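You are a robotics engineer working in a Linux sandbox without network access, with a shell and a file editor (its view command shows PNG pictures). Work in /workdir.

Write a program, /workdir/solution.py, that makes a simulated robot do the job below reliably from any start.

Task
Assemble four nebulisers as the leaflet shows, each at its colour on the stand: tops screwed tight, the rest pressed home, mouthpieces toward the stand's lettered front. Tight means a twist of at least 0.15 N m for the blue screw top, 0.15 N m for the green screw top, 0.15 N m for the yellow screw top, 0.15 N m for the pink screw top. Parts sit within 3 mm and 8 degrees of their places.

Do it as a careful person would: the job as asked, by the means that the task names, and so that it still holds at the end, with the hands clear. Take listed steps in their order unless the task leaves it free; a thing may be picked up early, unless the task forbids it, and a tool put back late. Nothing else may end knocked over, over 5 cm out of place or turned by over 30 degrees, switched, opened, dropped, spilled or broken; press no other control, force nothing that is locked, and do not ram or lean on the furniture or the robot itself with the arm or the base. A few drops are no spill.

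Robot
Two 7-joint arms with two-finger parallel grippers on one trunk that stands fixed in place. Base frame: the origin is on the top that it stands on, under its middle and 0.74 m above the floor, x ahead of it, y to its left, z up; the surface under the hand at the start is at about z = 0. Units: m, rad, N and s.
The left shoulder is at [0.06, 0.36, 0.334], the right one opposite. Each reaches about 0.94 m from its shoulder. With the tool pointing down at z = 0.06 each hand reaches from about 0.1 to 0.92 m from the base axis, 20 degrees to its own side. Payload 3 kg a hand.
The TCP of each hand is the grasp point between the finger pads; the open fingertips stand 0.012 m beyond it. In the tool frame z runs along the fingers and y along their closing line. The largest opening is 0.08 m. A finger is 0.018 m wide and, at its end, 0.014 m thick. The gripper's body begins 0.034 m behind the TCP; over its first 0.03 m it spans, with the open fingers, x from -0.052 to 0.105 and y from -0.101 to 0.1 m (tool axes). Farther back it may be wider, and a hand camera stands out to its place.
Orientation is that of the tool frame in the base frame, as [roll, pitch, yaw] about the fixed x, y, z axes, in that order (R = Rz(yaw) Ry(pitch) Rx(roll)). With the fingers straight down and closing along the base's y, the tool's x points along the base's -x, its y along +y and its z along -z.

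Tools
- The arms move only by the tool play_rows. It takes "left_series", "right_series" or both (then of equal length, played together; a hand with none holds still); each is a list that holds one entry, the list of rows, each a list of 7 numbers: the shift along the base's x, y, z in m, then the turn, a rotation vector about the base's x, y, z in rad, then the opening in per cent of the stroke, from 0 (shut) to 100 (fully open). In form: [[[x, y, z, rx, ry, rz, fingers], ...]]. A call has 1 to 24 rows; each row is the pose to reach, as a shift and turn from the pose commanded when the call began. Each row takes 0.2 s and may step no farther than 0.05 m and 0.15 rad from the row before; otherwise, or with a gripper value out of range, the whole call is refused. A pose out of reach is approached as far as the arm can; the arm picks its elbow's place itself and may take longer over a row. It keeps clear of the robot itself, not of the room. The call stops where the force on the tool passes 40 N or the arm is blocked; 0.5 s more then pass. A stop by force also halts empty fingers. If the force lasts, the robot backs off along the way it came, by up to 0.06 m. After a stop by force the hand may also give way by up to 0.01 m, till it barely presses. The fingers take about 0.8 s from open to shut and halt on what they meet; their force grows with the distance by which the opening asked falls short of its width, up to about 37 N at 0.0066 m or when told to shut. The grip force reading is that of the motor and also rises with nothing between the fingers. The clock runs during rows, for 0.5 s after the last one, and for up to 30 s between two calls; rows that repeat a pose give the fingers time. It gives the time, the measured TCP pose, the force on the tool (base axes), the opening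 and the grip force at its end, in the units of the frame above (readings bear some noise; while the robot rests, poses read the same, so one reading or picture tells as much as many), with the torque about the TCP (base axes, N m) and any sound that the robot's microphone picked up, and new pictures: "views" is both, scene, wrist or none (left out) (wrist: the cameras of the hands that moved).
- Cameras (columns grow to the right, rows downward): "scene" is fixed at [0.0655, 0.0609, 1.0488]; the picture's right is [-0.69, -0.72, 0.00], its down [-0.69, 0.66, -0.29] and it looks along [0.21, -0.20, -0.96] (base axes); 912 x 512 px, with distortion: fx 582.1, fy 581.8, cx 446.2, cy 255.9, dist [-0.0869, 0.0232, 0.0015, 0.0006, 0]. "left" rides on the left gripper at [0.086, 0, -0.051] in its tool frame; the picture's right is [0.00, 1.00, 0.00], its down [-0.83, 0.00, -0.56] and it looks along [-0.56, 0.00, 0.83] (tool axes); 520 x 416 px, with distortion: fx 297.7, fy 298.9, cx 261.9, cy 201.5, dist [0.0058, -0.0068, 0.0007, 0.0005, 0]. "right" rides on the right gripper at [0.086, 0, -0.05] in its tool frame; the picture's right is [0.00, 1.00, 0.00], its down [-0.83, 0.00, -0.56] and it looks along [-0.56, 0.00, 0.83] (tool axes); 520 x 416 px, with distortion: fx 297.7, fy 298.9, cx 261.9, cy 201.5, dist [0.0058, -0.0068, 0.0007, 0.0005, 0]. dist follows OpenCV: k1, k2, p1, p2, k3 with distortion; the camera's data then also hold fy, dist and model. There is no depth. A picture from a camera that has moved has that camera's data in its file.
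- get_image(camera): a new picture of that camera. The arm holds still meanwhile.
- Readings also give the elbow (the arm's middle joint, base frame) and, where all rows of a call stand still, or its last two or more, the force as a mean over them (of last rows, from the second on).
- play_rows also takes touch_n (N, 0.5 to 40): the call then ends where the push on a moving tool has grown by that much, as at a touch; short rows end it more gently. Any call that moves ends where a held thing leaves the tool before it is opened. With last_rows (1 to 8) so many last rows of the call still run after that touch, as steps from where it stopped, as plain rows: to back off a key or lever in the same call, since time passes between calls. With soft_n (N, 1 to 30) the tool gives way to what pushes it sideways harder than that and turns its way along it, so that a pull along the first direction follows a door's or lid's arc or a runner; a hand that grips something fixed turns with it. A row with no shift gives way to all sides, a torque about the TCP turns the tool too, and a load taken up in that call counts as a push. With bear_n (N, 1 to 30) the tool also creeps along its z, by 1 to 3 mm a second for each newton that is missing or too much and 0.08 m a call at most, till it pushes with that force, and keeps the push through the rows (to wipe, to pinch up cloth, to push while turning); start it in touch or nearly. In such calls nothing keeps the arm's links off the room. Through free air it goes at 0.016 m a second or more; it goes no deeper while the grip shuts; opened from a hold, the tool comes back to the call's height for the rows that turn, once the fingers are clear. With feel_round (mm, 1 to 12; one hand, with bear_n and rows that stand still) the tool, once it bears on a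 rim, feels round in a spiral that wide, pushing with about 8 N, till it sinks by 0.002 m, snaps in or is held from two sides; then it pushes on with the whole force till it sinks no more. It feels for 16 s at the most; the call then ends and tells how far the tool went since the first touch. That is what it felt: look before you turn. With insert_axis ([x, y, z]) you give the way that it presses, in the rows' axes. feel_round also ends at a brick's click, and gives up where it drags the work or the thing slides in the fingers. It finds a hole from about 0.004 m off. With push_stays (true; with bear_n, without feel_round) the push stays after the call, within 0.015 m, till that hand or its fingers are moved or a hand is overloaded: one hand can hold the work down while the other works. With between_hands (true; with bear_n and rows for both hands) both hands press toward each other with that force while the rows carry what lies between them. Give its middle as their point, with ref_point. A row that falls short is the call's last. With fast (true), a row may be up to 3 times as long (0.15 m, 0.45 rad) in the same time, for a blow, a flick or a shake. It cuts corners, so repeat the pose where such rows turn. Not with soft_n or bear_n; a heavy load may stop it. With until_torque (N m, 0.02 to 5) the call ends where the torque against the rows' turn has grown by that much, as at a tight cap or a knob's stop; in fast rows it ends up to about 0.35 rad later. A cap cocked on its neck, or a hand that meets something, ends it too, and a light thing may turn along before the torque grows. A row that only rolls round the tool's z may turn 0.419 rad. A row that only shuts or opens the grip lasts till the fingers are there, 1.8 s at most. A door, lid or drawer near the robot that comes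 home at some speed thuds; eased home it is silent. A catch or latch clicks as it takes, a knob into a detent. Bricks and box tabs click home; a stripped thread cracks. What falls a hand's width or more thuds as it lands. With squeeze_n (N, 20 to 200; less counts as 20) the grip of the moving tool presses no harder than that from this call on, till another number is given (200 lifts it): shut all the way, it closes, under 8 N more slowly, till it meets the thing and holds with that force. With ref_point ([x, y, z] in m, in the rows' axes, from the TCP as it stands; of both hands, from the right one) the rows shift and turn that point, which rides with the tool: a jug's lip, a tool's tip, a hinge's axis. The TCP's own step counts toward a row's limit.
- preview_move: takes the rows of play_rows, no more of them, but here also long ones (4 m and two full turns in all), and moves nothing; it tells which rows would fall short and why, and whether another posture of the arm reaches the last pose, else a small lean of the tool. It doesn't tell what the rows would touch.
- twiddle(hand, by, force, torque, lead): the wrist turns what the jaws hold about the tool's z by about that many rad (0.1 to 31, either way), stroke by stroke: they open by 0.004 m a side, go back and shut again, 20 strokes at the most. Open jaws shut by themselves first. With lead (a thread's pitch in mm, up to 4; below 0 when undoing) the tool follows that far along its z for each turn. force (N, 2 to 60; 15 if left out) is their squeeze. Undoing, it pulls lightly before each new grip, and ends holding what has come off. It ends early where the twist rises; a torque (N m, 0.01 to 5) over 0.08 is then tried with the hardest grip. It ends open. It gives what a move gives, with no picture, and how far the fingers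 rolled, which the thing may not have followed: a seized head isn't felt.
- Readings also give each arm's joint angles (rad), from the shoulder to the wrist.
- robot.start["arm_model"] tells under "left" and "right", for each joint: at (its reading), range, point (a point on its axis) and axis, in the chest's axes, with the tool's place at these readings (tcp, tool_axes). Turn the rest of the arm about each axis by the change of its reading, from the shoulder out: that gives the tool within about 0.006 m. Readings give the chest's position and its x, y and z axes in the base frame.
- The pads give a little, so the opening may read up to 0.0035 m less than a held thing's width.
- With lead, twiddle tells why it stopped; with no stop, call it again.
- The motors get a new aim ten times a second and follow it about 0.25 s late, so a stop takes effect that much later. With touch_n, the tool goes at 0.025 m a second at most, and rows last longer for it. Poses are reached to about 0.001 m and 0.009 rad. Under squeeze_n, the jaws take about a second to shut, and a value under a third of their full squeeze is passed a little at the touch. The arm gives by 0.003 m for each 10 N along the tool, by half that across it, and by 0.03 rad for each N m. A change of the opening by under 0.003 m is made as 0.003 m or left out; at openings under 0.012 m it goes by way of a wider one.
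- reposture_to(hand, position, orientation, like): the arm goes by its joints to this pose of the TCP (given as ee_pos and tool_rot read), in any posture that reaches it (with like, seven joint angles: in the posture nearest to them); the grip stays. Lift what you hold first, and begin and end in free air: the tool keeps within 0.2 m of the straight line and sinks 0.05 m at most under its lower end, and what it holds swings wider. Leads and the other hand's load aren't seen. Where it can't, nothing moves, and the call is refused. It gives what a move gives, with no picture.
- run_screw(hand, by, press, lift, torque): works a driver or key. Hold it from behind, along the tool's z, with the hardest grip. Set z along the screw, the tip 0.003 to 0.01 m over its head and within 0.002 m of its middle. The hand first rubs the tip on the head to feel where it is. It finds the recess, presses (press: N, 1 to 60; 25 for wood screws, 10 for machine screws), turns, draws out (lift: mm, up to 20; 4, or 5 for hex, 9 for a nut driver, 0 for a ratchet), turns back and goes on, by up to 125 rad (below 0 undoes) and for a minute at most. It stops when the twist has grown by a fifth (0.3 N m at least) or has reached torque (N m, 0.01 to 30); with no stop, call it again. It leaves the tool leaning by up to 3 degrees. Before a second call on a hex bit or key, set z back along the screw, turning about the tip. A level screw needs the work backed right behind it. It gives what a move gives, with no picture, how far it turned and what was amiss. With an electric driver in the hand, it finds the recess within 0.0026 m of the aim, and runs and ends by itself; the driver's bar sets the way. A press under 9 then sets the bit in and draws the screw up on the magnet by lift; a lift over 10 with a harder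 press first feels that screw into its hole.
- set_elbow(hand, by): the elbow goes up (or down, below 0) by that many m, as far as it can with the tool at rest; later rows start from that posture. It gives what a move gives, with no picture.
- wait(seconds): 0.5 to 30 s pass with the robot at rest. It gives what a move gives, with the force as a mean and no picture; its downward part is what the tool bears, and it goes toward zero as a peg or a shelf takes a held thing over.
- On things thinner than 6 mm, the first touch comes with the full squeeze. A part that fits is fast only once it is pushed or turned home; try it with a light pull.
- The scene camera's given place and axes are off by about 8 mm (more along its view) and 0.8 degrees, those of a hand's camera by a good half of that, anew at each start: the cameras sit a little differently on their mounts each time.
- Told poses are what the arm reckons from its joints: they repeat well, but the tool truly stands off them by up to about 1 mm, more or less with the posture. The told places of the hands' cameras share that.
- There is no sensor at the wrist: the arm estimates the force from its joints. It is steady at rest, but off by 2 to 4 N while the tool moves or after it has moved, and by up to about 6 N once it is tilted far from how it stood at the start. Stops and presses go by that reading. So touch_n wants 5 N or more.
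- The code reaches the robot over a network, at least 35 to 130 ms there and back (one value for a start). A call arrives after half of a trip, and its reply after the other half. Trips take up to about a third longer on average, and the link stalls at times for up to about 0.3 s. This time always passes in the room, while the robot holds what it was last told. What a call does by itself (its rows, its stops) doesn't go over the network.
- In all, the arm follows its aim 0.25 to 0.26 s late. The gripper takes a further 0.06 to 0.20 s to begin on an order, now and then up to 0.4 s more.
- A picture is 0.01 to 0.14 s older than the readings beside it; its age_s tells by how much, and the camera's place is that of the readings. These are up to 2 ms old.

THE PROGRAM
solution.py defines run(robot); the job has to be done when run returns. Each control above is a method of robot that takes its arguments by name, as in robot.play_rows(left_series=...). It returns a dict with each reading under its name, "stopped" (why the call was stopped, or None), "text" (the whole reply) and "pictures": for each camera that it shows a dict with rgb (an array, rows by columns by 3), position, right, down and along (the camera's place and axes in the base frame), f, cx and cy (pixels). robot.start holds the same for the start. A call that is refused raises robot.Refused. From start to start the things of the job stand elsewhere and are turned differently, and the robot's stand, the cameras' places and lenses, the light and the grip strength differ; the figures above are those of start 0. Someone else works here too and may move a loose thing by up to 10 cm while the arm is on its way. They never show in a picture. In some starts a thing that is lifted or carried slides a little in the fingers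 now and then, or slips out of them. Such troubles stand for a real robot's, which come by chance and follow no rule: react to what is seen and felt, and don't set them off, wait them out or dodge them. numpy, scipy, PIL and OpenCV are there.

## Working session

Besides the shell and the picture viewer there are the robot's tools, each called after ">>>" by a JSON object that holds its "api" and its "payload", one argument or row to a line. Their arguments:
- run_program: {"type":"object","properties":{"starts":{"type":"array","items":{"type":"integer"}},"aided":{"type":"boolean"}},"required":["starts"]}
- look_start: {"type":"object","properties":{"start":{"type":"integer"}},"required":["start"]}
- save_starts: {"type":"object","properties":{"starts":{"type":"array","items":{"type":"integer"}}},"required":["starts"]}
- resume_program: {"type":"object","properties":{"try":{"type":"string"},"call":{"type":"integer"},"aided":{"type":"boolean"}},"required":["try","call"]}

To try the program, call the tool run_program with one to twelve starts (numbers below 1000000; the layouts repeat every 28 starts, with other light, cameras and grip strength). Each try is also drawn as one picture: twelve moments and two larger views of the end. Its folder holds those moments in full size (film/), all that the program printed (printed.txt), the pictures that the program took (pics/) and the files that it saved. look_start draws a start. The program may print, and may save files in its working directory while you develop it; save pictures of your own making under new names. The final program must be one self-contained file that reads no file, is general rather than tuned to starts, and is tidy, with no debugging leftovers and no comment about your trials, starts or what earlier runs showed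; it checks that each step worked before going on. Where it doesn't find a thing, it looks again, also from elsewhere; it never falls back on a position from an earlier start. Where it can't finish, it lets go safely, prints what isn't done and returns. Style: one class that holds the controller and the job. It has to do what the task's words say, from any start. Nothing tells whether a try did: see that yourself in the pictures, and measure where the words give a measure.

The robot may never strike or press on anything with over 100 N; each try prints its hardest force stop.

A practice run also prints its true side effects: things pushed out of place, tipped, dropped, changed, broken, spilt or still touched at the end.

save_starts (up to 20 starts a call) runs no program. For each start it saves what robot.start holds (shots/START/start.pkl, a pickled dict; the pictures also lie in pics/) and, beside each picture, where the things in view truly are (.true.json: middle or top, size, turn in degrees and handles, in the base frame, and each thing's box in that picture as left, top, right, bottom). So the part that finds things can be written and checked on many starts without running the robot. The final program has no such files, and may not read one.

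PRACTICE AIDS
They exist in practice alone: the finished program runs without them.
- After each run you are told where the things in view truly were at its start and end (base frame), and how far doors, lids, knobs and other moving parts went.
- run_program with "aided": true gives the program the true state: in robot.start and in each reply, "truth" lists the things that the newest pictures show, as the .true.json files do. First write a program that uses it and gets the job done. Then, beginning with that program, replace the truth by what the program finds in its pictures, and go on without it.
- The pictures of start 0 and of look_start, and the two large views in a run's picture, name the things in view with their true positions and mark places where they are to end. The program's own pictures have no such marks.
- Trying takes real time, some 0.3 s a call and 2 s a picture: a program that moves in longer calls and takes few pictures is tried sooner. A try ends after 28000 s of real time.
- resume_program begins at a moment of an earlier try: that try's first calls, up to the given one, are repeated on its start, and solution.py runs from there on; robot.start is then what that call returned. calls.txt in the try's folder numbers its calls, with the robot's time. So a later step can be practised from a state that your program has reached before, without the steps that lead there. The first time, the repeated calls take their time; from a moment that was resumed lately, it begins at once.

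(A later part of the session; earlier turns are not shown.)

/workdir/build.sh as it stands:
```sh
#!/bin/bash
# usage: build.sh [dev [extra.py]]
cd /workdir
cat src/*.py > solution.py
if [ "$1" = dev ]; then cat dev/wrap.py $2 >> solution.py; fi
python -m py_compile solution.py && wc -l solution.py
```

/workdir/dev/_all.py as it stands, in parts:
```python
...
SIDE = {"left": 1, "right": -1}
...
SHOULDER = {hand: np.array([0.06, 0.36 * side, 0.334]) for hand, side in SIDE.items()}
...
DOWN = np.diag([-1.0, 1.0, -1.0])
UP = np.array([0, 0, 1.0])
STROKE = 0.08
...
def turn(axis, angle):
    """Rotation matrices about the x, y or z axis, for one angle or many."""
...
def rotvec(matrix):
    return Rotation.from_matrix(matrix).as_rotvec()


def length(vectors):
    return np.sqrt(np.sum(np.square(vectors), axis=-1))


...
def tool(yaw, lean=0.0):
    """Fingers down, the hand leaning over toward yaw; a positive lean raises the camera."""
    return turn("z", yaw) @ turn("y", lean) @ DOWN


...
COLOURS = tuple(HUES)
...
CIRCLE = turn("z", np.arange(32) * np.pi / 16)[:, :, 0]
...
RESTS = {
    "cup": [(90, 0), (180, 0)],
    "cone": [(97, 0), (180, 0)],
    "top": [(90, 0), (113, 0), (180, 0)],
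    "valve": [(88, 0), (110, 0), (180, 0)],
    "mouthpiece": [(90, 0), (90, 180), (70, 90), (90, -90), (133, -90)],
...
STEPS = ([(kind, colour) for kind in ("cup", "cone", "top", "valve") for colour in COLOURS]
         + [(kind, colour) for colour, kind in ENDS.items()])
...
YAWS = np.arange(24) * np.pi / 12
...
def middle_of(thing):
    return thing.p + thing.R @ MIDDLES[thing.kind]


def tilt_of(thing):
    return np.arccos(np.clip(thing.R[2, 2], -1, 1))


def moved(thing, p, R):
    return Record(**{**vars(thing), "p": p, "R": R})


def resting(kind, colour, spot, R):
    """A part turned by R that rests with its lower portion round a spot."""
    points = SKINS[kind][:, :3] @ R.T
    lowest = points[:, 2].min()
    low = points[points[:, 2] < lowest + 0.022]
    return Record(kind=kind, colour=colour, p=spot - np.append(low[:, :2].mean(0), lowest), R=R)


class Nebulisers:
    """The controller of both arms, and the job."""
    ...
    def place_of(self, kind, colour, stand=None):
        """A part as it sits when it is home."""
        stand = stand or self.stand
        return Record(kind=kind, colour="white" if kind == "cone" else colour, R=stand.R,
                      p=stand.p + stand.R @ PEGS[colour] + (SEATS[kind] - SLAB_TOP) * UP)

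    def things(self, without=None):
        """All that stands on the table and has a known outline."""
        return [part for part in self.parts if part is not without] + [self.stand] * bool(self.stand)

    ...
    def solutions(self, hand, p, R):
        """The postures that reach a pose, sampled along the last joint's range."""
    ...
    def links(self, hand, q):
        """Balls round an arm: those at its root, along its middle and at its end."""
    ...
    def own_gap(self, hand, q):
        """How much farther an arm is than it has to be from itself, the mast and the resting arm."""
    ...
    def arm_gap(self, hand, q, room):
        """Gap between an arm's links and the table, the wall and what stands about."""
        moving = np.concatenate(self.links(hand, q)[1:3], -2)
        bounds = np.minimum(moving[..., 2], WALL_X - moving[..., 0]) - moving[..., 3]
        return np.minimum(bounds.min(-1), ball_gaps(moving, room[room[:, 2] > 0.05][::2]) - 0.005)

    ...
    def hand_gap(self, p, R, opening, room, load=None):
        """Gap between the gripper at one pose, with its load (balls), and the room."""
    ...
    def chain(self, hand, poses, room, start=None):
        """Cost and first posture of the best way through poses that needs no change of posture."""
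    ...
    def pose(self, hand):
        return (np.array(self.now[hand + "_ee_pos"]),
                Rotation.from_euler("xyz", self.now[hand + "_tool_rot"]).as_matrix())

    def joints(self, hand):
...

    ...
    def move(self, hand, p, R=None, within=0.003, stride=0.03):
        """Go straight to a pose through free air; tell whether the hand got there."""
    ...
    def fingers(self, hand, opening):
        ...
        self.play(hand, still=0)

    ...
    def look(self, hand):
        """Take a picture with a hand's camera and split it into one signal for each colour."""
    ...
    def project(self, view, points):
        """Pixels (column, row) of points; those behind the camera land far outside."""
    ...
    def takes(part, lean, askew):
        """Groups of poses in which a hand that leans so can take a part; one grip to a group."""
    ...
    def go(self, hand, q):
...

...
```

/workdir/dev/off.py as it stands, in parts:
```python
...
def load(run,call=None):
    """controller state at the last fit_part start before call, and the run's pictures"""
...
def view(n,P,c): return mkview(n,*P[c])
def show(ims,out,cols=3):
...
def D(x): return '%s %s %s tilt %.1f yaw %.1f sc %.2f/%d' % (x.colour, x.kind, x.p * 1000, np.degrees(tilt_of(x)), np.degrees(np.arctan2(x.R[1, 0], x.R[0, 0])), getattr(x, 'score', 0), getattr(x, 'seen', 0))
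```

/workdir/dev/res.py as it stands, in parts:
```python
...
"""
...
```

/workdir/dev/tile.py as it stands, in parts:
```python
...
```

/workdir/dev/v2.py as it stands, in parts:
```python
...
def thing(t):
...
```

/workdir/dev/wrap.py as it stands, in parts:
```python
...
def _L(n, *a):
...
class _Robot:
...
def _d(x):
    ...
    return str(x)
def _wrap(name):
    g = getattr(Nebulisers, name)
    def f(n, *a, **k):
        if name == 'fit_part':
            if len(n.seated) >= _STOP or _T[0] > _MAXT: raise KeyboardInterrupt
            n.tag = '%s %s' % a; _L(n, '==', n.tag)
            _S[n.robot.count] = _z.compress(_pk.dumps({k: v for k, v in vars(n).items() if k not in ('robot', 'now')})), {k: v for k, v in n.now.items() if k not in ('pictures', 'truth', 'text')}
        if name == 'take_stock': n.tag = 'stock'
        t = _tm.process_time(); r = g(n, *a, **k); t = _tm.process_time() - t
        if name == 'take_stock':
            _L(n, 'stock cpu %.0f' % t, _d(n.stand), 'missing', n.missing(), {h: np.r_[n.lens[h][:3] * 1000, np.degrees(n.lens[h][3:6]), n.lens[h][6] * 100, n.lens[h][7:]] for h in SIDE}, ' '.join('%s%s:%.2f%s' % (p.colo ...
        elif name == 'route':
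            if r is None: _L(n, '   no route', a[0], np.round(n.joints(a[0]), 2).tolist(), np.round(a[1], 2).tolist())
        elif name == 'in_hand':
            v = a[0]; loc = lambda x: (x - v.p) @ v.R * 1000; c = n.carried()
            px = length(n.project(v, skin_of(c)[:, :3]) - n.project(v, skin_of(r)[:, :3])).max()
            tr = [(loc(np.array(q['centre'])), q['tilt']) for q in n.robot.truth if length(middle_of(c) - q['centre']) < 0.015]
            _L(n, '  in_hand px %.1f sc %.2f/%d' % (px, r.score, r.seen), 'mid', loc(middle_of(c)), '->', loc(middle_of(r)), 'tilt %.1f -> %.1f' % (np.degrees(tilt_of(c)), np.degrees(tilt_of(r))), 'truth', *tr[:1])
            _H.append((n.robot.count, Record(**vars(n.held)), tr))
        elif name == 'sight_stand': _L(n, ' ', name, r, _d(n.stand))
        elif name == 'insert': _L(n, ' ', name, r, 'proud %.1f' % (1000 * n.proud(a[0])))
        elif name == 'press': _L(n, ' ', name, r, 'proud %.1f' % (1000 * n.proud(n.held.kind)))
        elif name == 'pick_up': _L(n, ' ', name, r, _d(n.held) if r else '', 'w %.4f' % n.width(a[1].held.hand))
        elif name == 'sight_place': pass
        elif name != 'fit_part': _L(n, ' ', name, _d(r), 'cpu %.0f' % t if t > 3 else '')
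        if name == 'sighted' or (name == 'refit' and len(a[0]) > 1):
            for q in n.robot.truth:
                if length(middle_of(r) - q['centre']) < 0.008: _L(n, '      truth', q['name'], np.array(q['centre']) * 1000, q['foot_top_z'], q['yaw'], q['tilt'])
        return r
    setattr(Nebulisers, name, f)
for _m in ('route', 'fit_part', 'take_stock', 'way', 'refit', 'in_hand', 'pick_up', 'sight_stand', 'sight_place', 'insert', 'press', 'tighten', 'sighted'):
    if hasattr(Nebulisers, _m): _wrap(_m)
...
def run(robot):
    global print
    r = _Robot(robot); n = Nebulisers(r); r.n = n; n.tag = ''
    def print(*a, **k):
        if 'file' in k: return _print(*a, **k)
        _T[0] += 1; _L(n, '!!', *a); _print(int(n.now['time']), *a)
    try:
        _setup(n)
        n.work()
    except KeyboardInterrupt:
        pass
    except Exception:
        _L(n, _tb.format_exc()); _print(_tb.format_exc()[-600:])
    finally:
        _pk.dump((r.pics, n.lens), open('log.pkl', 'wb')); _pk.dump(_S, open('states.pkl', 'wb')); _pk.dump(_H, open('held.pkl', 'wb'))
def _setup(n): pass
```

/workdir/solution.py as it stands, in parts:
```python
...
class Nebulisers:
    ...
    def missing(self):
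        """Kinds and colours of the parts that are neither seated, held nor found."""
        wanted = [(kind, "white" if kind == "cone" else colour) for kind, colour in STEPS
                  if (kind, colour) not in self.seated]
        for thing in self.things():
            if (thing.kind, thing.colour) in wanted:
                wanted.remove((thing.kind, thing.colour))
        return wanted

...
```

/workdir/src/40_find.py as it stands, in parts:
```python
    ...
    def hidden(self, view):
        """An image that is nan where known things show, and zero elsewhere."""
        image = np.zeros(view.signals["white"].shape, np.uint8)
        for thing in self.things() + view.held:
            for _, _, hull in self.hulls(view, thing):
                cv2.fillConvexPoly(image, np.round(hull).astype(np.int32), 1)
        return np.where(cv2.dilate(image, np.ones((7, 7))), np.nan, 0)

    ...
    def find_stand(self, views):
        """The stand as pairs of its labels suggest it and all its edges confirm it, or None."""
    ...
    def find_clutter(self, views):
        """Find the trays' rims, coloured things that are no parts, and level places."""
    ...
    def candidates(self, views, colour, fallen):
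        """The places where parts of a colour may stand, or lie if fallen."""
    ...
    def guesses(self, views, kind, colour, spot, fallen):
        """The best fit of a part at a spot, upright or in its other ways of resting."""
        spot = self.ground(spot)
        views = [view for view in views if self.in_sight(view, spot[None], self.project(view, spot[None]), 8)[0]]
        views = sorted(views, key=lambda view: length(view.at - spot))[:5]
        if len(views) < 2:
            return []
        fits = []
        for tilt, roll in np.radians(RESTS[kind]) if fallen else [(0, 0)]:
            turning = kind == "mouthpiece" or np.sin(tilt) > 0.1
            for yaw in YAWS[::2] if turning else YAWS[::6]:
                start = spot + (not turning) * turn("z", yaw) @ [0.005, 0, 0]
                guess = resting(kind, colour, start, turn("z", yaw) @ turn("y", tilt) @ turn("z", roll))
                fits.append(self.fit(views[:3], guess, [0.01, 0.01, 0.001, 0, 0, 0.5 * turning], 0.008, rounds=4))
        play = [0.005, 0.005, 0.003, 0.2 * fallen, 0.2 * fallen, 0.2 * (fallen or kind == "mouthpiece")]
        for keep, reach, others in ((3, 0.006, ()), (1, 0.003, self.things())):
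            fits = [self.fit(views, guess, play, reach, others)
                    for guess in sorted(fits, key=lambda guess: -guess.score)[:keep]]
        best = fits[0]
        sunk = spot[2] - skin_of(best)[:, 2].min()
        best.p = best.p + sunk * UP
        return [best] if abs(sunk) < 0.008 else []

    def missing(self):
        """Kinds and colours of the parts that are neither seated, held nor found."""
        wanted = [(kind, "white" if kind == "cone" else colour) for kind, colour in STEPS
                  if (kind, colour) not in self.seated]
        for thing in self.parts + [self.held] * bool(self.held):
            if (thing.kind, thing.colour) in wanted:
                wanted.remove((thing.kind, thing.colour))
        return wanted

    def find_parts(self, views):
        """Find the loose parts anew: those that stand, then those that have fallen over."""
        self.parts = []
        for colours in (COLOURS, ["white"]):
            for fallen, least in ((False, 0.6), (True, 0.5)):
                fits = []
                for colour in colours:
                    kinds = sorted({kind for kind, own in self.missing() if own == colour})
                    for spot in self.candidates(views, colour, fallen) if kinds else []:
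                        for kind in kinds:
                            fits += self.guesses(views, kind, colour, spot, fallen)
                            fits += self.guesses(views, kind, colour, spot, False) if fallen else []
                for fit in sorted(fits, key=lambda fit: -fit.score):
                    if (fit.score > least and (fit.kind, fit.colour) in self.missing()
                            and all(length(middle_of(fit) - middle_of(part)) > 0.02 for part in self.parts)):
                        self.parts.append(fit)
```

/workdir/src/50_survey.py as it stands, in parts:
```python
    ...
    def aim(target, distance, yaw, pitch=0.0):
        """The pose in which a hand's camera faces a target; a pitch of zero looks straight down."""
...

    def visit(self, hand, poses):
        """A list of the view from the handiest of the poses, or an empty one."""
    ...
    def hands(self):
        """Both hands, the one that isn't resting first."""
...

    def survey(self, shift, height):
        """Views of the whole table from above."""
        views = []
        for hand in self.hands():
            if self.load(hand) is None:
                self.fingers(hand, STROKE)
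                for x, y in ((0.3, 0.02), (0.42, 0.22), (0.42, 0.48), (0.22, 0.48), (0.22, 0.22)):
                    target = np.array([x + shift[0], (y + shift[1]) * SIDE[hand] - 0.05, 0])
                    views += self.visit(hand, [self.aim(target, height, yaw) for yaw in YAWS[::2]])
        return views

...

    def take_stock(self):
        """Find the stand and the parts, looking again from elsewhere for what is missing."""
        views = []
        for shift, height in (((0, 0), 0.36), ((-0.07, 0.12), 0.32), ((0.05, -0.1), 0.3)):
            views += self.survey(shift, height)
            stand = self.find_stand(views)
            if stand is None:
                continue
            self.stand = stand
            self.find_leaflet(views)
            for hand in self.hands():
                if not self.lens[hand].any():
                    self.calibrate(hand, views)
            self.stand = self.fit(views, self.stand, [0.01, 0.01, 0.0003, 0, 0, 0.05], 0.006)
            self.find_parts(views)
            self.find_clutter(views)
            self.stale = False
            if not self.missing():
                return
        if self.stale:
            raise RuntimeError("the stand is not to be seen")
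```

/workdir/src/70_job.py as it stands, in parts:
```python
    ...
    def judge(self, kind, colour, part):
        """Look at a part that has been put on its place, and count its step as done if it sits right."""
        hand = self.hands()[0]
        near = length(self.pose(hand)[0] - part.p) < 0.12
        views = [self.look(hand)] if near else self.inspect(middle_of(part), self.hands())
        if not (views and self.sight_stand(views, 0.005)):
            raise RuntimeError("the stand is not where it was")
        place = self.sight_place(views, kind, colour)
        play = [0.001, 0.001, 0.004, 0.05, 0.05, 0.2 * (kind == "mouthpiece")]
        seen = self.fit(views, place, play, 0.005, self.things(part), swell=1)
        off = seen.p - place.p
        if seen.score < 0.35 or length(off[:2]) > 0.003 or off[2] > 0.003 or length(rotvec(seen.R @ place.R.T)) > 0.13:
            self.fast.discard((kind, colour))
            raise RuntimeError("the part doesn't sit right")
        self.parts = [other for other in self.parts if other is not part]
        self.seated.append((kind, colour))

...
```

View /workdir/dev/a.png

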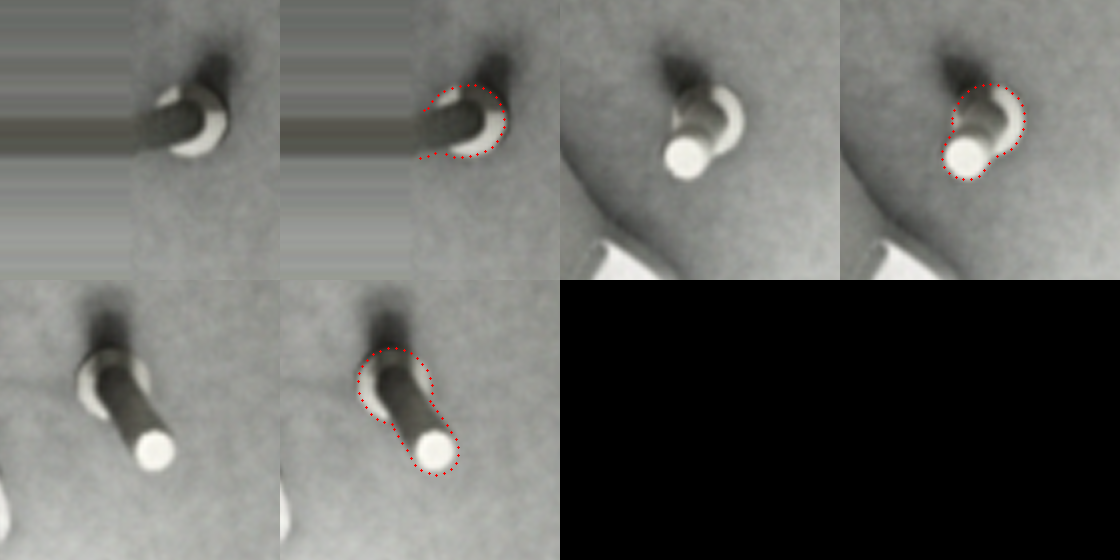

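```bash
cd /workdir; python - <<'E'
p='src/40_find.py'; s=open(p).read()
a=s.index("        fits = []\n        for tilt, roll in np.radians(RESTS")
b=s.index("        best = fits[0]")
s=s[:a]+'''        fits = []
        for tilt, roll in np.radians(RESTS[kind]) if fallen else [(0, 0)]:
            turning = kind == "mouthpiece" or np.sin(tilt) > 0.1
            starts = [(spot, yaw, 0.008) for yaw in YAWS[::2]]
            if not turning:
                starts = ([(spot + 0.005 * side, 0, 0.008) for side in CIRCLE[::8]]
                          + [(spot + by * UP, 0, 0.003) for by in (-0.003, 0.001)])
            for start, yaw, reach in starts:
                guess = resting(kind, colour, start, turn("z", yaw) @ turn("y", tilt) @ turn("z", roll))
                fits.append(self.fit(views[:3], guess, [0.01, 0.01, 0.001, 0, 0, 0.5 * turning], reach, rounds=4))
        play = [0.005, 0.005, 0.003, 0.2 * fallen, 0.2 * fallen, 0.2 * (fallen or kind == "mouthpiece")]
        for keep, reach, others in ((3 + 2 * fallen, 0.003 + 0.003 * fallen, ()), (1, 0.003, self.things())):
            fits = [self.fit(views, guess, play, reach, others)
                    for guess in sorted(fits, key=lambda guess: -guess.score)[:keep]]
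'''+s[b:]
a=s.index("    def find_parts")
s=s[:a]+'''    def find_parts(self, views, close=()):
        """Find the loose parts anew, first those that stand; return the spots that want a closer look."""
        self.parts, doubts, every = [], [], [*views, *close]
        due = self.place_of(*STEPS[len(self.seated)])
        for colours in (COLOURS, ["white"]):
            for fallen, least in ((False, 0.6), (True, 0.5)):
                fits = []
                for colour in colours:
                    kinds = sorted({kind for kind, own in self.missing() if own == colour})
                    for spot in self.candidates(views, colour, fallen) if kinds else []:
                        for kind in kinds:
                            fits += self.guesses(every, kind, colour, spot, fallen)
                            fits += self.guesses(every, kind, colour, spot, False) if fallen else []
                    if fallen and colour == due.colour and due.kind in kinds:
                        fits.append(self.fit(every, due, [0.002, 0.002, 0.006, 0.1, 0.1, 0], 0.008, self.things()))
                limit = len(doubts) + 2 + sum(colour in colours for _, colour in self.missing())
                for fit in sorted(fits, key=lambda fit: -fit.score):
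                    middle = middle_of(fit)
                    taken = (fit.score > least and (fit.kind, fit.colour) in self.missing()
                             and all(length(middle - middle_of(part)) > 0.02 for part in self.parts))
                    self.parts += [fit] * taken
                    unsure = fit.score > 0.3 if fallen else taken and fit.score < 0.66
                    if unsure and len(doubts) < limit and all(length(middle - spot) > 0.04 for spot in doubts):
                        doubts.append(middle)
        return doubts
'''
open(p,'w').write(s)
p='src/50_survey.py'; s=open(p).read()
s=s.replace('''    def survey(self, shift, height):''','''    def inspect(self, target, distance=0.22, hands=None):
        """Views of a point from three sides, by the nearer hand if it can."""
        views = []
        for hand in hands or sorted(SIDE, key=lambda hand: length(target - SHOULDER[hand])):
            for side in YAWS[::8] if len(views) < 2 else []:
                views += self.visit(hand, [self.aim(target, distance, side + by, 0.08 / distance)
                                           for by in (0, 0.3, -0.3, 0.6, -0.6)])
        return views

    def survey(self, shift, height):''')
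s=s.replace('''            if self.load(hand) is None:
                self.fingers(hand, STROKE)
                for x, y in ((0.3, 0.02), (0.42, 0.22), (0.42, 0.48), (0.22, 0.48), (0.22, 0.22)):
                    target = np.array([x + shift[0], (y + shift[1]) * SIDE[hand] - 0.05, 0])
                    views += self.visit(hand, [self.aim(target, height, yaw) for yaw in YAWS[::2]])
''','''            self.fingers(hand, STROKE)
            for x, y in ((0.3, 0.02), (0.42, 0.22), (0.42, 0.48), (0.22, 0.48), (0.22, 0.22)):
                target = np.array([x + shift[0], (y + shift[1]) * SIDE[hand] - 0.05, 0])
                views += self.visit(hand, [self.aim(target, height, yaw) for yaw in YAWS[::2]])
''')
s=s.replace('''    def take_stock(self):''','''    def regain_stand(self, hand):
        """Find the stand again from farther off."""
        views = self.inspect(self.stand.p, 0.38, [hand])
        stand = self.find_stand(views)
        if stand is None:
            raise RuntimeError("the stand is not to be seen")
        self.stand = self.fit(views, stand, [0.01, 0.01, 0.0003, 0, 0, 0.05], 0.006)

    def take_stock(self):''')
s=s.replace('''        views = []
        for shift, height in (((0, 0), 0.36)''','''        views, close = [], []
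        for shift, height in (((0, 0), 0.36)''')
s=s.replace('''            self.find_parts(views)
            self.find_clutter(views)
''','''            doubts = self.find_parts(views, close)
            self.find_clutter(views)
            if doubts:
                close += [view for spot in doubts for view in self.inspect(spot)]
                self.find_parts(views, close)
                self.find_clutter(views)
''')
open(p,'w').write(s)
p='src/70_job.py'; s=open(p).read()
s=s.replace("self.inspect(middle_of(part), self.hands())","self.inspect(middle_of(part))")
open(p,'w').write(s)
p='src/40_find.py'; s=open(p).read()
s=s.replace('''neither seated, held nor found''','''neither seated nor found''').replace("for thing in self.parts + [self.held] * bool(self.held):\n            if (thing.kind, thing.colour) in wanted:\n                wanted.remove((thing.kind, thing.colour))","for part in self.parts:\n            if (part.kind, part.colour) in wanted:\n                wanted.remove((part.kind, part.colour))").replace("for thing in self.things() + view.held:","for thing in self.things():")
open(p,'w').write(s)
E
cat > /tmp/t3.py <<'E'
exec(open('/workdir/dev/off.py').read())
run='027_start7'
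for lo,hi in ((353,389),(389,424),(0,80)):
    n,P=load(run,hi); n.fast=set()
    V=[view(n,P,c) for c in P if lo<c<=hi][:10]
    t=time.time(); d=n.find_parts(V); print(time.time()-t, np.array(d), n.missing(), ' '.join('%s%s:%.2f%s' % (p.colour[0], p.kind[:3], p.score, '(%d)' % np.degrees(tilt_of(p)) if tilt_of(p) > 0.05 else '') for p in n.parts))
room=n.room()
for tgt in ([0.114,-0.463,0.02],[0.15,-0.3,0.02],[0.08,0.0,0.02],[0.45,0.0,0.02],[0.3,-0.7,0.02],[0.0,-0.2,0.02],[0.3,0.1,0.1]):
    tgt=np.array(tgt); out=[]
    for hand in SIDE:
        for side in YAWS[::8]:
            ps=[n.aim(tgt,0.22,side+by,0.08/0.22) for by in (0,0.3,-0.3,0.6,-0.6)]
            out.append(min([n.chain(hand,[p],room)[0] for p in ps if n.hand_gap(*p,STROKE,room)>0.015],default=np.inf))
    print(tgt,np.array(out))
E
python /tmp/t3.py
```

```text
Traceback (most recent call last):
  File "/tmp/t3.py", line 6, in <module>
    t=time.time(); d=n.find_parts(V); print(time.time()-t, np.array(d), n.missing(), ' '.join('%s%s:%.2f%s' % (p.colour[0], p.kind[:3], p.score, '(%d)' % np.degrees(tilt_of(p)) if tilt_of(p) > 0.05 else '') for p in n.parts))
                     ~~~~~~~~~~~~^^^
  File "/workdir/dev/_all.py", line 952, in find_parts
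    self.parts += [fit] * taken
                  ~~~~~~^~~~~~~
TypeError: can't multiply sequence by non-int of type 'numpy.bool'
```

```bash
cd /workdir; python - <<'E'
p='src/40_find.py'; s=open(p).read()
s=s.replace("                    self.parts += [fit] * taken\n","                    if taken:\n                        self.parts.append(fit)\n")
open(p,'w').write(s)
E
python /tmp/t3.py
```

```text
8.59502363204956 [] [] pmas:0.92 ymas:0.90 gval:0.87 ptop:0.87 gtop:0.83 gmou:0.81 btop:0.81 pval:0.81 ytop:0.79 bmou:0.76 yval:0.73 bval:0.71 wcon:0.76
8.030513286590576 [] [] ymas:0.94 btop:0.88 pmas:0.85 gtop:0.83 gval:0.83 pval:0.82 ptop:0.82 ytop:0.81 yval:0.76 gmou:0.76 bmou:0.75 bval:0.71 wcon:0.80
11.969615459442139 [] [] ymas:0.91 bcup:0.91 pcup:0.91 ycup:0.90 pmas:0.88 gval:0.85 btop:0.84 gcup:0.84 gtop:0.81 ptop:0.80 ytop:0.78 pval:0.78 yval:0.77 bmou:0.75 gmou:0.71 bval:0.71 wcon:0.81 wcon:0.80 wcon:0.77 wcon:0.76
[ 0.11 -0.46  0.02] [inf inf inf inf inf inf]
[ 0.15 -0.3   0.02] [inf inf inf inf inf inf]
[0.08 0.   0.02] [2.51 1.67 1.68 2.6  1.88 1.78]
[0.45 0.   0.02] [0.38 0.46 0.28 0.46 0.43 0.5 ]
[ 0.3  -0.7   0.02] [ inf  inf  inf 0.19 0.36 0.31]
[ 0.   -0.2   0.02] [ inf 3.84  inf 7.97  inf 8.7 ]
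[0.3 0.1 0.1] [0.27 0.53 0.23 0.45 0.4  0.47]
```

```bash
cd /workdir; cat > /tmp/t4.py <<'E'
exec(open('/workdir/dev/off.py').read())
run='027_start7'
n,P=load(run,389); n.fast=set()
V=[view(n,P,c) for c in P if 353<c<=389][:10]
n.find_parts(V); n.find_clutter(V)
cone=[p for p in n.parts if p.kind=='cone'][0]; print(D(cone))
room=n.room()
hand='right'
for lean in (0,0.25,-0.25,0.45,-0.45,0.6,-0.6,0.75,0.9,1.05):
    best=[]
    for t in n.takes(cone,lean,0)[0]:
        q=n.solutions(hand,t.p,t.R)
        if not len(q): continue
        root,mid,end,grip=n.links(hand,q)
        def gap(far):
            return (length(far[..., :, None, :3] - root[..., None, :, :3]) - far[..., 3:] - root[..., None, :, 3])
        g1,g2=gap(end).min((-2,-1)),gap(grip).min((-2,-1))
        i=np.argmax(np.minimum(g1,g2))
        w=np.unravel_index(np.argmin(gap(grip)[i]),gap(grip)[i].shape)
        best.append((min(g1[i],g2[i]),g1[i],g2[i],n.hand_gap(t.p,t.R,0.025,room),np.degrees(rotvec(t.R@DOWN.T)[2]),w,q[i]))
    best.sort(key=lambda b:-b[0])
    for b in best[:2]: print(lean,np.array(b[:4])*1000,'%.0f'%b[4],tuple(map(int,b[5])),b[6])
for tgt in ([0.114,-0.463,0.02],[0.15,-0.3,0.02]):
  tgt=np.array(tgt)
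  for d in (0.22,0.3):
    for pitch in (0.4,0.6,0.8):
        print(tgt,d,pitch,' '.join('%3.0f'%min(99,n.chain(hand,[p],room)[0]) if n.hand_gap(*p,STROKE,room)>0.015 else '  -' for p in [n.aim(tgt,d,y,pitch) for y in YAWS]))
E
python /tmp/t4.py
```

```text
white cone [ 113.77 -461.83    3.  ] tilt 0.0 yaw 0.0 sc 0.76/107
0.25 [-1.4  37.19 -1.4   5.46] -104 (4, 1) [-1.44  0.31 -0.16  2.93 -2.53 -0.18 -3.53]
0.25 [-5.07 35.76 -5.07  5.46] -15 (3, 1) [-0.62  0.31  0.07  2.93  2.58 -0.17 -2.86]
-0.25 [11.51 29.33 11.51  5.47] 149 (5, 1) [-0.23  0.39 -0.95  2.97 -2.32 -0.22 -1.48]
-0.25 [10.77 13.32 10.77 -3.62] 89 (5, 1) [-0.86  0.34 -0.74  3.01 -2.12 -0.26 -1.06]
0.45 [ 6.11 55.01  6.11  1.98] -15 (3, 1) [-0.92  0.48  0.44  2.84  2.36 -0.42 -2.56]
0.45 [ 3.11 57.23  3.11  5.46] -103 (4, 2) [-2.07  0.56  0.73  2.78  2.69 -0.37 -2.2 ]
-0.45 [23.56 61.83 23.56  5.47] 147 (5, 1) [ 0.03  0.7  -1.01  2.84 -2.26 -0.51 -1.36]
-0.45 [ 23.43  63.33  23.43 -19.11] 88 (5, 1) [-1.78  0.52  0.53  2.74  2.83 -0.39  0.63]
0.6 [11.75 69.29 11.75 -3.45] -15 (4, 2) [-0.52  0.58 -0.03  2.68  2.82 -0.48 -3.11]
0.6 [ 9.25 71.93  9.25  5.46] -101 (4, 2) [-1.31  0.59 -0.3   2.7  -2.56 -0.55 -3.53]
-0.6 [ 24.79  83.42  24.79 -17.76] 101 (6, 0) [-1.02  0.6  -0.24  2.63 -2.83 -0.56 -0.27]
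-0.6 [24.74 82.52 24.74  5.35] 130 (6, 0) [-1.09  0.6   0.24  2.63  2.81 -0.55  0.27]
0.75 [19.45 80.47 19.45 -6.76] -14 (4, 2) [ 1.61  1.67 -0.98  2.97  1.47  1.87 -1.24]
0.75 [18.1  71.02 18.1   5.46] -99 (4, 2) [ 0.35  0.95 -1.22  2.98  1.31  1.51 -0.57]
0.9 [ 25.76 109.62  25.76   5.15] -56 (6, 0) [-2.54 -1.01  2.03  2.85  1.03  1.44 -0.82]
0.9 [ 25.67 108.3   25.67   1.36] -70 (6, 0) [-0.62  0.26 -0.48  2.94  0.32  0.9  -0.15]
1.05 [ 26.07 118.47  26.07 -11.11] -54 (6, 0) [-2.43 -1.46  2.06  2.71  1.12  1.89 -1.  ]
1.05 [ 25.97 117.07  25.97 -10.91] -68 (6, 0) [-2.59 -1.47  2.05  2.71  1.16  1.97 -0.94]
[ 0.11 -0.46  0.02] 0.22 0.4  99  99  99  99  99  99  99  99  99  99  99  99  99  99  99  99  99  99  99  99  99  99  99  99
[ 0.11 -0.46  0.02] 0.22 0.6  99  99  99  99  99  99  99  99  99  99  99  99  99  99  99  99  99  99  99  99  99  99  99  99
[ 0.11 -0.46  0.02] 0.22 0.8  99  99  99  99  99  99  99  99  99  99  99  99  99  99  99  99  99  99  99  99  99  99  99  99
[ 0.11 -0.46  0.02] 0.3 0.4  99  99  99  99  99  99  99  99  99  99  99  99  99  99  99  99  99  99  99  99  99  99  99  99
[ 0.11 -0.46  0.02] 0.3 0.6  99  99  99  99  99  99  99  99  99  99  99  99  99  99  99  99  99  99  99  99  99  99  99  99
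[ 0.11 -0.46  0.02] 0.3 0.8  99  99  99  99  99   6   3   2   2   2   3   5  99  99  99  99  99  99  99  99  99  99  99  99
[ 0.15 -0.3   0.02] 0.22 0.4  99  99  99  99  99  99  99  99  99  99  99  99  99  99  99  99  99  99  99  99  99  99  99  99
[ 0.15 -0.3   0.02] 0.22 0.6  99  99  99  99  99  99  99  99  99  99  99  99  99  99  99  99  99  99  99  99  99  99  99  99
[ 0.15 -0.3   0.02] 0.22 0.8  99  99  99  99  99  99  99  99  99  99  99  99  99  99  99  99  99  99  99  99  99  99  99  99
[ 0.15 -0.3   0.02] 0.3 0.4  99  99  99  99  99  99  99  99  99  99  99  99  99  99  99  99  99  99  99  99  99  99  99  99
[ 0.15 -0.3   0.02] 0.3 0.6  99  99  99  99  99  99  99  99  99  99  99  99  99  99  99  99  99  99  99  99  99  99  99  99
[ 0.15 -0.3   0.02] 0.3 0.8  99  99  99  99  99  99  99  99  99  99  99  99   8   4   3   3   5   6  99  99  99  99  99  99
```

```bash
cd /workdir; cat > /tmp/t5.py <<'E'
exec(open('/workdir/dev/off.py').read())
run='027_start7'
n,P=load(run,389); n.fast=set()
ims=[]
for c in (367,370):
    v=view(n,P,c); im=cv2.resize(np.ascontiguousarray(v.rgb[:,:,::-1]),None,fx=1.5,fy=1.5)
    for z,r,col in ((0,0.075,(0,0,255)),(0,0.1,(0,255,0)),(0.084,0.068,(255,0,0)),(0.144,0.06,(255,0,255))):
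        for u in n.project(v,np.array([0.06,-0.36,z])+r*CIRCLE)*1.5: cv2.circle(im,tuple(int(x) for x in u),2,col,-1)
    ims.append(im)
show(ims,'a.png',2)
import json
for s in range(28):
    seen={}
    for f in glob.glob(f'/workdir/shots/{s}/pics/*.true.json'):
        d=json.load(open(f))
        for q in (d if isinstance(d,list) else d.get('things',d.get('truth',[]))):
            c=q.get('centre') or q.get('middle')
            if c and min(np.hypot(c[0]-0.06,abs(c[1])-0.36),9)<0.19: seen[q['name']+str(c)]=(q['name'],c,round(float(np.hypot(c[0]-0.06,abs(c[1])-0.36)),3))
    if seen: print(s,list(seen.values()))
E
python /tmp/t5.py
```

```text
1 [('jet cone', [0.193, -0.297, 0.019], 0.147)]
6 [('jet cone', [0.191, -0.432, 0.019], 0.149)]
7 [('jet cone', [0.114, -0.463, 0.019], 0.116)]
8 [('jet cone', [0.249, -0.352, 0.023], 0.189)]
10 [('jet cone', [0.178, -0.317, 0.019], 0.126)]
11 [('jet cone', [0.176, -0.43, 0.019], 0.135)]
12 [('jet cone', [0.223, -0.341, 0.019], 0.164)]
13 [('jet cone', [0.249, 0.365, 0.023], 0.189)]
14 [('jet cone', [0.206, -0.428, 0.019], 0.161)]
20 [('pink nebuliser cup', [0.172, -0.312, 0.021], 0.122)]
21 [('jet cone', [0.189, -0.367, 0.019], 0.129)]
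24 [('jet cone', [0.245, 0.386, 0.023], 0.187)]
25 [('jet cone', [0.218, 0.376, 0.023], 0.159), ('blue mouthpiece', [0.204, 0.257, 0.03], 0.177), ('green mouthpiece', [0.223, -0.275, 0.03], 0.184), ('yellow screw top', [0.215, 0.317, 0.024], 0.161)]
```

View /workdir/dev/a.png

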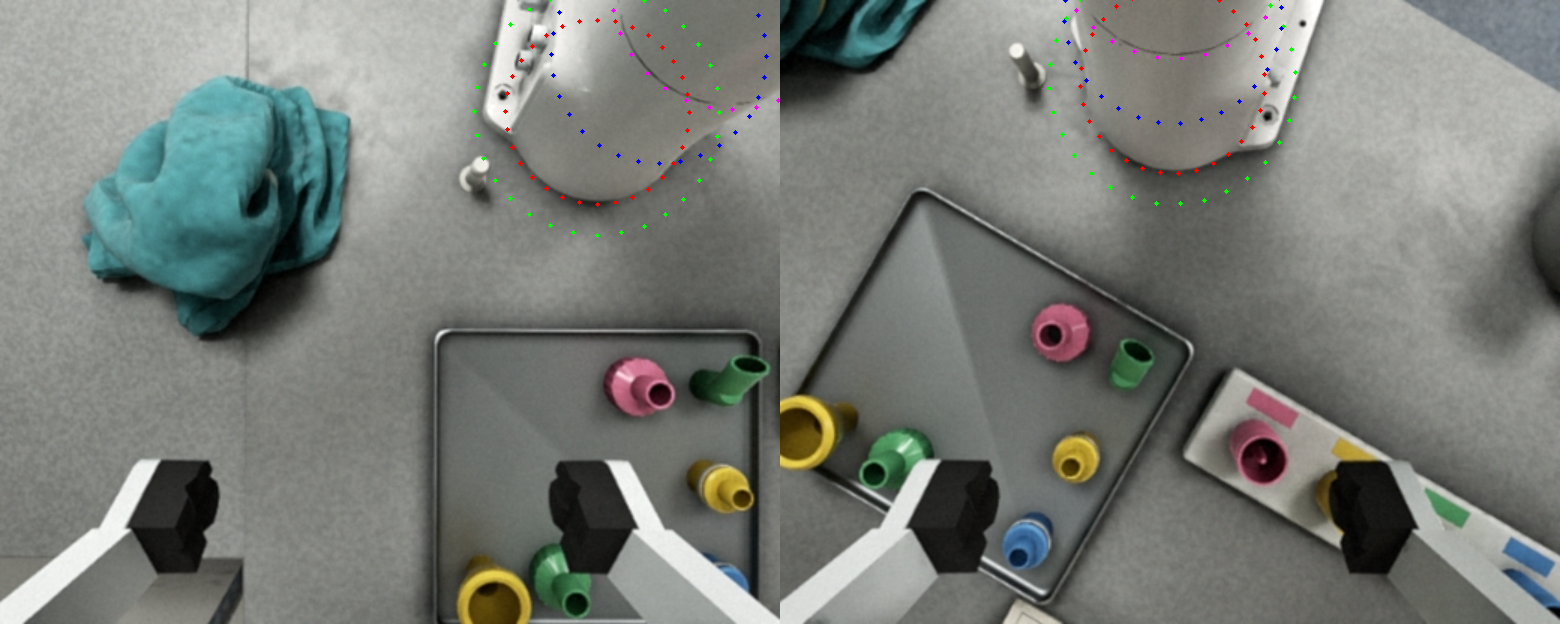

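```bash
cd /workdir; python - <<'E'
p='dev/wrap.py'; s=open(p).read()
s=s.replace("name == 'fit_part'","name == 'advance'").replace("name != 'fit_part'","name != 'advance'")
s=s.replace("'route', 'fit_part', 'take_stock', 'way', 'refit', 'in_hand', 'pick_up', 'sight_stand', 'sight_place', 'insert', 'press', 'tighten', 'sighted'","'route', 'advance', 'take_stock', 'way', 'refit', 'in_hand', 'grip', 'sight_stand', 'insert', 'press', 'resists', 'tighten', 'judge', 'find_parts', 'regain_stand', 'put_aside', 'set_down'")
s=s.replace("elif name == 'pick_up':","elif name == 'grip':")
s=s.replace("""        t = _tm.process_time(); r = g(n, *a, **k); t = _tm.process_time() - t
""","""        t = _tm.process_time()
        try: r = g(n, *a, **k)
        except RuntimeError:
            if name in ('refit', 'judge'):
                _L(n, '  ', name, 'FAILED', _d(n._last), 'truth', [(q['name'], q['centre'], q['tilt']) for q in n.robot.truth if length(middle_of(n._last) - q['centre']) < 0.03])
            raise
        t = _tm.process_time() - t
        if name == 'fit': n._last = r; return r
""")
s=s.replace("        elif name == 'sight_place': pass\n","""        elif name == 'find_parts':
            if r: _L(n, '  doubts', np.array(r) * 1000, [_d(p) for p in n.parts if tilt_of(p) > 0.05 or p.score < 0.66])
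        elif name == 'refit': _L(n, '  refit off %.1f' % (1000 * r), _d(moved(n._last, a[1].p, a[1].R)), *_truth(n, a[1]))
        elif name == 'judge': _L(n, '  judge', _d(n._last), 'off', (n._last.p - n.place_of(*a[:2]).p) * 1000, *_truth(n, n._last))
""")
s=s.replace("""        if name == 'sighted' or (name == 'refit' and len(a[0]) > 1):
            for q in n.robot.truth:
                if length(middle_of(r) - q['centre']) < 0.008: _L(n, '      truth', q['name'], np.array(q['centre']) * 1000, q['foot_top_z'], q['yaw'], q['tilt'])
""","")
s=s.replace("def _wrap(name):","""def _truth(n, r):
    return ['truth-est %s z %s yaw %s tilt %s' % ((q['centre'] - middle_of(r)) * 1000, q['foot_top_z'], q['yaw'], q['tilt']) for q in n.robot.truth if length(middle_of(r) - q['centre']) < 0.01]
def _wrap(name):""")
s=s.replace("for _m in ('route',","for _m in ('fit', 'route',")
s=s.replace("if k not in ('robot', 'now')","if k not in ('robot', 'now', '_last')")
s=s.replace("        _setup(n)\n","        _setup(n); vars(n).setdefault('fast', set())\n")
open(p,'w').write(s)
E
cat > /tmp/e.py <<'E'
def _probe(n):
    hand='right'; room=n.room()
    R=tool(np.radians(147),-0.55); c=np.array([0.114,-0.463,0.038]); out=(c-SHOULDER[hand])*[1,1,0]; out/=length(out)
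    cost,q=n.chain(hand,[(c+0.06*out+0.1*UP,R),(c+0.02*out,R)],room)
    n.fingers(hand,0.025); print('cost',cost,q,file=_F)
    n.go(hand,q); p0,R0=n.pose(hand)
    for yaw,lean in ((147,-0.25),(147,-0.45),(147,-0.6),(130,-0.6),(118,-0.45)):
        R=tool(np.radians(yaw),lean)
        ps=[c+s*out for s in (0.06,0.04,0.03,0.02,0.01,0,-0.01,-0.02)]
        rows=[list(map(float,np.r_[p-p0,rotvec(R@R0.T),31])) for p in ps]
        r=n.robot.r.preview_move(right_series=[rows])
        gaps=[]
        for p in ps:
            qq=n.solutions(hand,p,R); gaps.append(n.own_gap(hand,qq).max()+0.025 if len(qq) else -1)
        print(yaw,lean,np.array(gaps)*1000,r['text'][:900],file=_F,flush=True)
    R=tool(np.radians(147),-0.5)
    for s,h in ((0.06,0.06),(0.03,0.06),(0,0.06),(0,0.04),(0,0.03),(-0.01,0.03),(-0.02,0.03)):
        ok=n.move(hand,c+s*out+h*UP,R,0.001); print(s,h,ok,(n.pose(hand)[0]-c-s*out-h*UP)*1000,1000*(n.own_gap(hand,n.joints(hand))+0.025),np.round(n.joints(hand),2).tolist(),n.now['text'][:0],file=_F,flush=True)
    n.look(hand)
Nebulisers.work=_probe
E
python dev/res.py 027_start7 389 99 /tmp/e.py
```

```text
1659 solution.py
```

>>> {"api": "resume_program", "payload": {
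  "try": "027_start7",
  "call": 389,
  "aided": true
}}

```text
start 7: the program ran to its end; ended at 548 s after 3 calls; force stops 0; side effects: none; picture: runs/028_start7/film.png
truly, at the start (base frame, m): nebuliser stand middle [0.275, -0.05, 0.017], turned -90.0 degrees; jet cone middle [0.114, -0.463, 0.019], turned -170.0 degrees; jet cone middle [0.263, 0.37, 0.023], turned -88.0 degrees; jet cone middle [0.355, -0.455, 0.023], turned -90.0 degrees; jet cone middle [0.342, 0.252, 0.023], turned -88.0 degrees; blue nebuliser cup middle [0.34, 0.312, 0.025], turned -88.0 degrees; blue screw top middle [0.415, 0.315, 0.024], turned -88.0 degrees; blue valve chamber middle [0.43, -0.275, 0.024], turned -90.0 degrees; blue mouthpiece middle [0.259, 0.249, 0.03], turned -88.0 degrees; green nebuliser cup middle [0.355, -0.335, 0.025], turned -90.0 degrees; green screw top middle [0.43, -0.395, 0.024], turned -90.0 degrees; green valve chamber middle [0.344, 0.192, 0.024], turned -88.0 degrees; green mouthpiece middle [0.273, -0.275, 0.03], turned -90.0 degrees; yellow nebuliser cup middle [0.417, 0.255, 0.025], turned -88.0 degrees; yellow screw top middle [0.265, 0.31, 0.024], turned -88.0 degrees; yellow valve chamber middle [0.355, -0.275, 0.024], turned -90.0 degrees
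truly, at the end (base frame, m): nebuliser stand middle [0.275, -0.05, 0.017], turned -90.0 degrees; jet cone middle [0.114, -0.463, 0.019], turned -170.0 degrees; jet cone middle [0.277, -0.012, 0.059], turned 51.0 degrees; jet cone middle [0.276, -0.088, 0.059], turned -166.0 degrees; jet cone middle [0.276, 0.064, 0.059], turned -73.0 degrees; blue nebuliser cup middle [0.276, 0.064, 0.043], turned -89.0 degrees; blue screw top middle [0.415, 0.315, 0.024], turned -88.0 degrees; blue valve chamber middle [0.43, -0.275, 0.024], turned -90.0 degrees; blue mouthpiece middle [0.259, 0.249, 0.03], turned -88.0 degrees; green nebuliser cup middle [0.276, -0.012, 0.043], turned -30.0 degrees; green screw top middle [0.43, -0.395, 0.024], turned -90.0 degrees; green valve chamber middle [0.344, 0.192, 0.024], turned -88.0 degrees; green mouthpiece middle [0.273, -0.275, 0.03], turned -90.0 degrees; yellow nebuliser cup middle [0.277, -0.088, 0.043], turned -179.0 degrees; yellow screw top middle [0.265, 0.31, 0.024], turned -88.0 degrees; yellow valve chamber middle [0.355, -0.275, 0.024], turned -90.0 degrees
~~^^^^^^^^^
  File "solution.py", line 534, in travel
    way = self.route(hand, goal, refused)
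  File "solution.py", line 1587, in f
    try: r = g(n, *a, **k)
             ~^^^^^^^^^^^^
  File "solution.py", line 431, in route
    if not refused and self.leg_clear(hand, *nodes, room):
                       ~~~~~~~~~~~~~~^^^^^^^^^^^^^^^^^^^^
  File "solution.py", line 417, in leg_clear
    q = np.linspace(first, second, 4 + int(abs(second - first).max() / 0.05))
                                               ~~~~~~~^~~~~~~
TypeError: unsupported operand type(s) for -: 'NoneType' and 'float'
```

```bash
cd /workdir; cat runs/028*/trace.txt | cut -c1-1100
```

```text
cost inf None
 392  547.8 Traceback (most recent call last):
  File "solution.py", line 1626, in run
    n.work()
    ~~~~~~^^
  File "solution.py", line 1645, in _probe
    n.go(hand,q); p0,R0=n.pose(hand)
    ~~~~^^^^^^^^
  File "solution.py", line 1208, in go
    if not self.travel(hand, q):
           ~~~~~~~~~~~^^^^^^^^^
  File "solution.py", line 534, in travel
    way = self.route(hand, goal, refused)
  File "solution.py", line 1587, in f
    try: r = g(n, *a, **k)
             ~^^^^^^^^^^^^
  File "solution.py", line 431, in route
    if not refused and self.leg_clear(hand, *nodes, room):
                       ~~~~~~~~~~~~~~^^^^^^^^^^^^^^^^^^^^
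  File "solution.py", line 417, in leg_clear
    q = np.linspace(first, second, 4 + int(abs(second - first).max() / 0.05))
                                               ~~~~~~~^~~~~~~
TypeError: unsupported operand type(s) for -: 'NoneType' and 'float'
```

```bash
cd /workdir; cat > /tmp/t4.py <<'E'
exec(open('/workdir/dev/off.py').read())
run='027_start7'
n,P=load(run,389); n.fast=set()
hand='right'; room=n.room()
c=np.array([0.114,-0.463,0.038]); out=(c-SHOULDER[hand])*[1,1,0]; out/=length(out)
for yaw,lean in ((147,-0.55),(130,-0.6),(-56,0.9)):
  R=tool(np.radians(yaw),lean)
  for s,h in ((0.1,0.12),(0.06,0.1),(0.03,0.07),(0,0.07),(0.06,0.05),(0.02,0),(0,0)):
    q=n.solutions(hand,c+s*out+h*UP,R)
    if len(q):
        o,a=n.own_gap(hand,q)+0.025,n.arm_gap(hand,q,room); i=np.argmax(np.minimum(o-0.02,a))
        print(yaw,s,h,len(q),'own %.0f arm %.0f hand %.0f'%(o[i]*1000,a[i]*1000,1000*n.hand_gap(c+s*out+h*UP,R,0.025,room)),q[i])
    else: print(yaw,s,h,'none')
E
python /tmp/t4.py
```

```text
147 0.1 0.12 36 own 122 arm 226 hand 40 [-0.9  -0.37 -0.05  2.94 -0.23  1.1  -3.35]
147 0.06 0.1 14 own 73 arm 140 hand 40 [ 1.18  1.56 -1.55  2.96  1.07  1.74  1.9 ]
147 0.03 0.07 none
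147 0 0.07 none
147 0.06 0.05 13 own 81 arm 104 hand 31 [ 1.18  1.63 -1.33  2.94  1.3   1.77  1.9 ]
147 0.02 0 10 own 45 arm 106 hand -6 [-0.31  0.66 -0.6   2.62 -2.77 -0.53 -0.7 ]
147 0 0 21 own 25 arm 106 hand 8 [-0.94  0.57  0.21  2.68  2.73 -0.49  0.27]
130 0.1 0.12 36 own 140 arm 222 hand 40 [-1.23 -0.31  0.23  2.88 -0.03  1.15 -3.29]
130 0.06 0.1 34 own 99 arm 202 hand 40 [-1.2  -0.37  0.22  3.01 -0.    1.08 -3.29]
130 0.03 0.07 4 own 2 arm 172 hand 40 [ 0.06 -1.14 -1.54  3.   -1.07  1.59 -2.44]
130 0 0.07 none
130 0.06 0.05 30 own 91 arm 152 hand 17 [-0.85 -0.13 -0.19  3.01 -0.15  0.86 -3.17]
130 0.02 0 7 own -1 arm 102 hand 5 [ 0.24 -1.07 -1.9   2.97 -1.34  1.43 -2.38]
130 0 0 3 own 25 arm 102 hand 11 [-0.61  0.64 -0.41  2.62 -2.84 -0.55 -0.45]
-56 0.1 0.12 75 own 128 arm 195 hand 40 [-1.06 -0.05  0.01  2.69 -0.05  1.4  -0.03]
-56 0.06 0.1 70 own 89 arm 175 hand 40 [-1.14 -0.08  0.1   2.82 -0.04  1.3  -0.03]
-56 0.03 0.07 67 own 59 arm 145 hand 37 [ 0.71  0.42 -1.56  2.89  0.37  1.24 -0.39]
-56 0 0.07 56 own 29 arm 145 hand 40 [-1.2  -0.11  0.18  3.   -0.02  1.15 -0.03]
-56 0.06 0.05 68 own 88 arm 125 hand 22 [-2.63  0.84  1.32  2.74 -0.76  1.47  0.63]
-56 0.02 0 59 own 46 arm 75 hand -6 [-0.34  0.32 -0.57  2.88  0.22  0.92 -0.21]
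-56 0 0 59 own 26 arm 75 hand 2 [ 2.82 -0.3   2.56  2.94  0.23  0.88 -0.21]
```

```bash
cd /workdir; cat > /tmp/e.py <<'E'
def _probe(n):
    hand='right'; room=n.room()
    R=tool(np.radians(-56),0.9); c=np.array([0.114,-0.463,0.038]); out=(c-SHOULDER[hand])*[1,1,0]; out/=length(out)
    cost,q=n.chain(hand,[(c+0.04*out+0.1*UP,R),(c+0.02*out+0.04*UP,R)],room)
    n.fingers(hand,0.025); print('cost',cost,q,file=_F)
    n.go(hand,q); p0,R0=n.pose(hand)
    for yaw,lean,h in ((-56,0.9,0),(-56,0.9,0.07),(-56,0.75,0),(-90,0.75,0),(-20,0.75,0),(-56,0.6,0)):
        R=tool(np.radians(yaw),lean)
        ps=[c+s*out+h*UP for s in (0.04,0.02,0.01,0,-0.01,-0.02,-0.03)]
        rows=[list(map(float,np.r_[p-p0,rotvec(R@R0.T),31])) for p in ps]
        r=n.robot.r.preview_move(right_series=[rows])
        gaps=[]
        for p in ps:
            qq=n.solutions(hand,p,R); gaps.append(n.own_gap(hand,qq).max()+0.025 if len(qq) else -1)
        print(yaw,lean,h,np.array(gaps)*1000,r['text'][:700].replace('\n',' '),file=_F,flush=True)
    R=tool(np.radians(-56),0.9)
    for s,h in ((0.02,0.07),(0,0.07),(0,0.04),(-0.005,0.04),(-0.01,0.04),(-0.015,0.04),(-0.02,0.04)):
        ok=n.move(hand,c+s*out+h*UP,R,0.001); print(s,h,ok,(n.pose(hand)[0]-c-s*out-h*UP)*1000,1000*(n.own_gap(hand,n.joints(hand))+0.025),np.round(n.joints(hand),2).tolist(),n.now['text'][:0],file=_F,flush=True)
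    n.look(hand)
Nebulisers.work=_probe
E
python dev/res.py 027_start7 389 99 /tmp/e.py
```

```text
1659 solution.py
```

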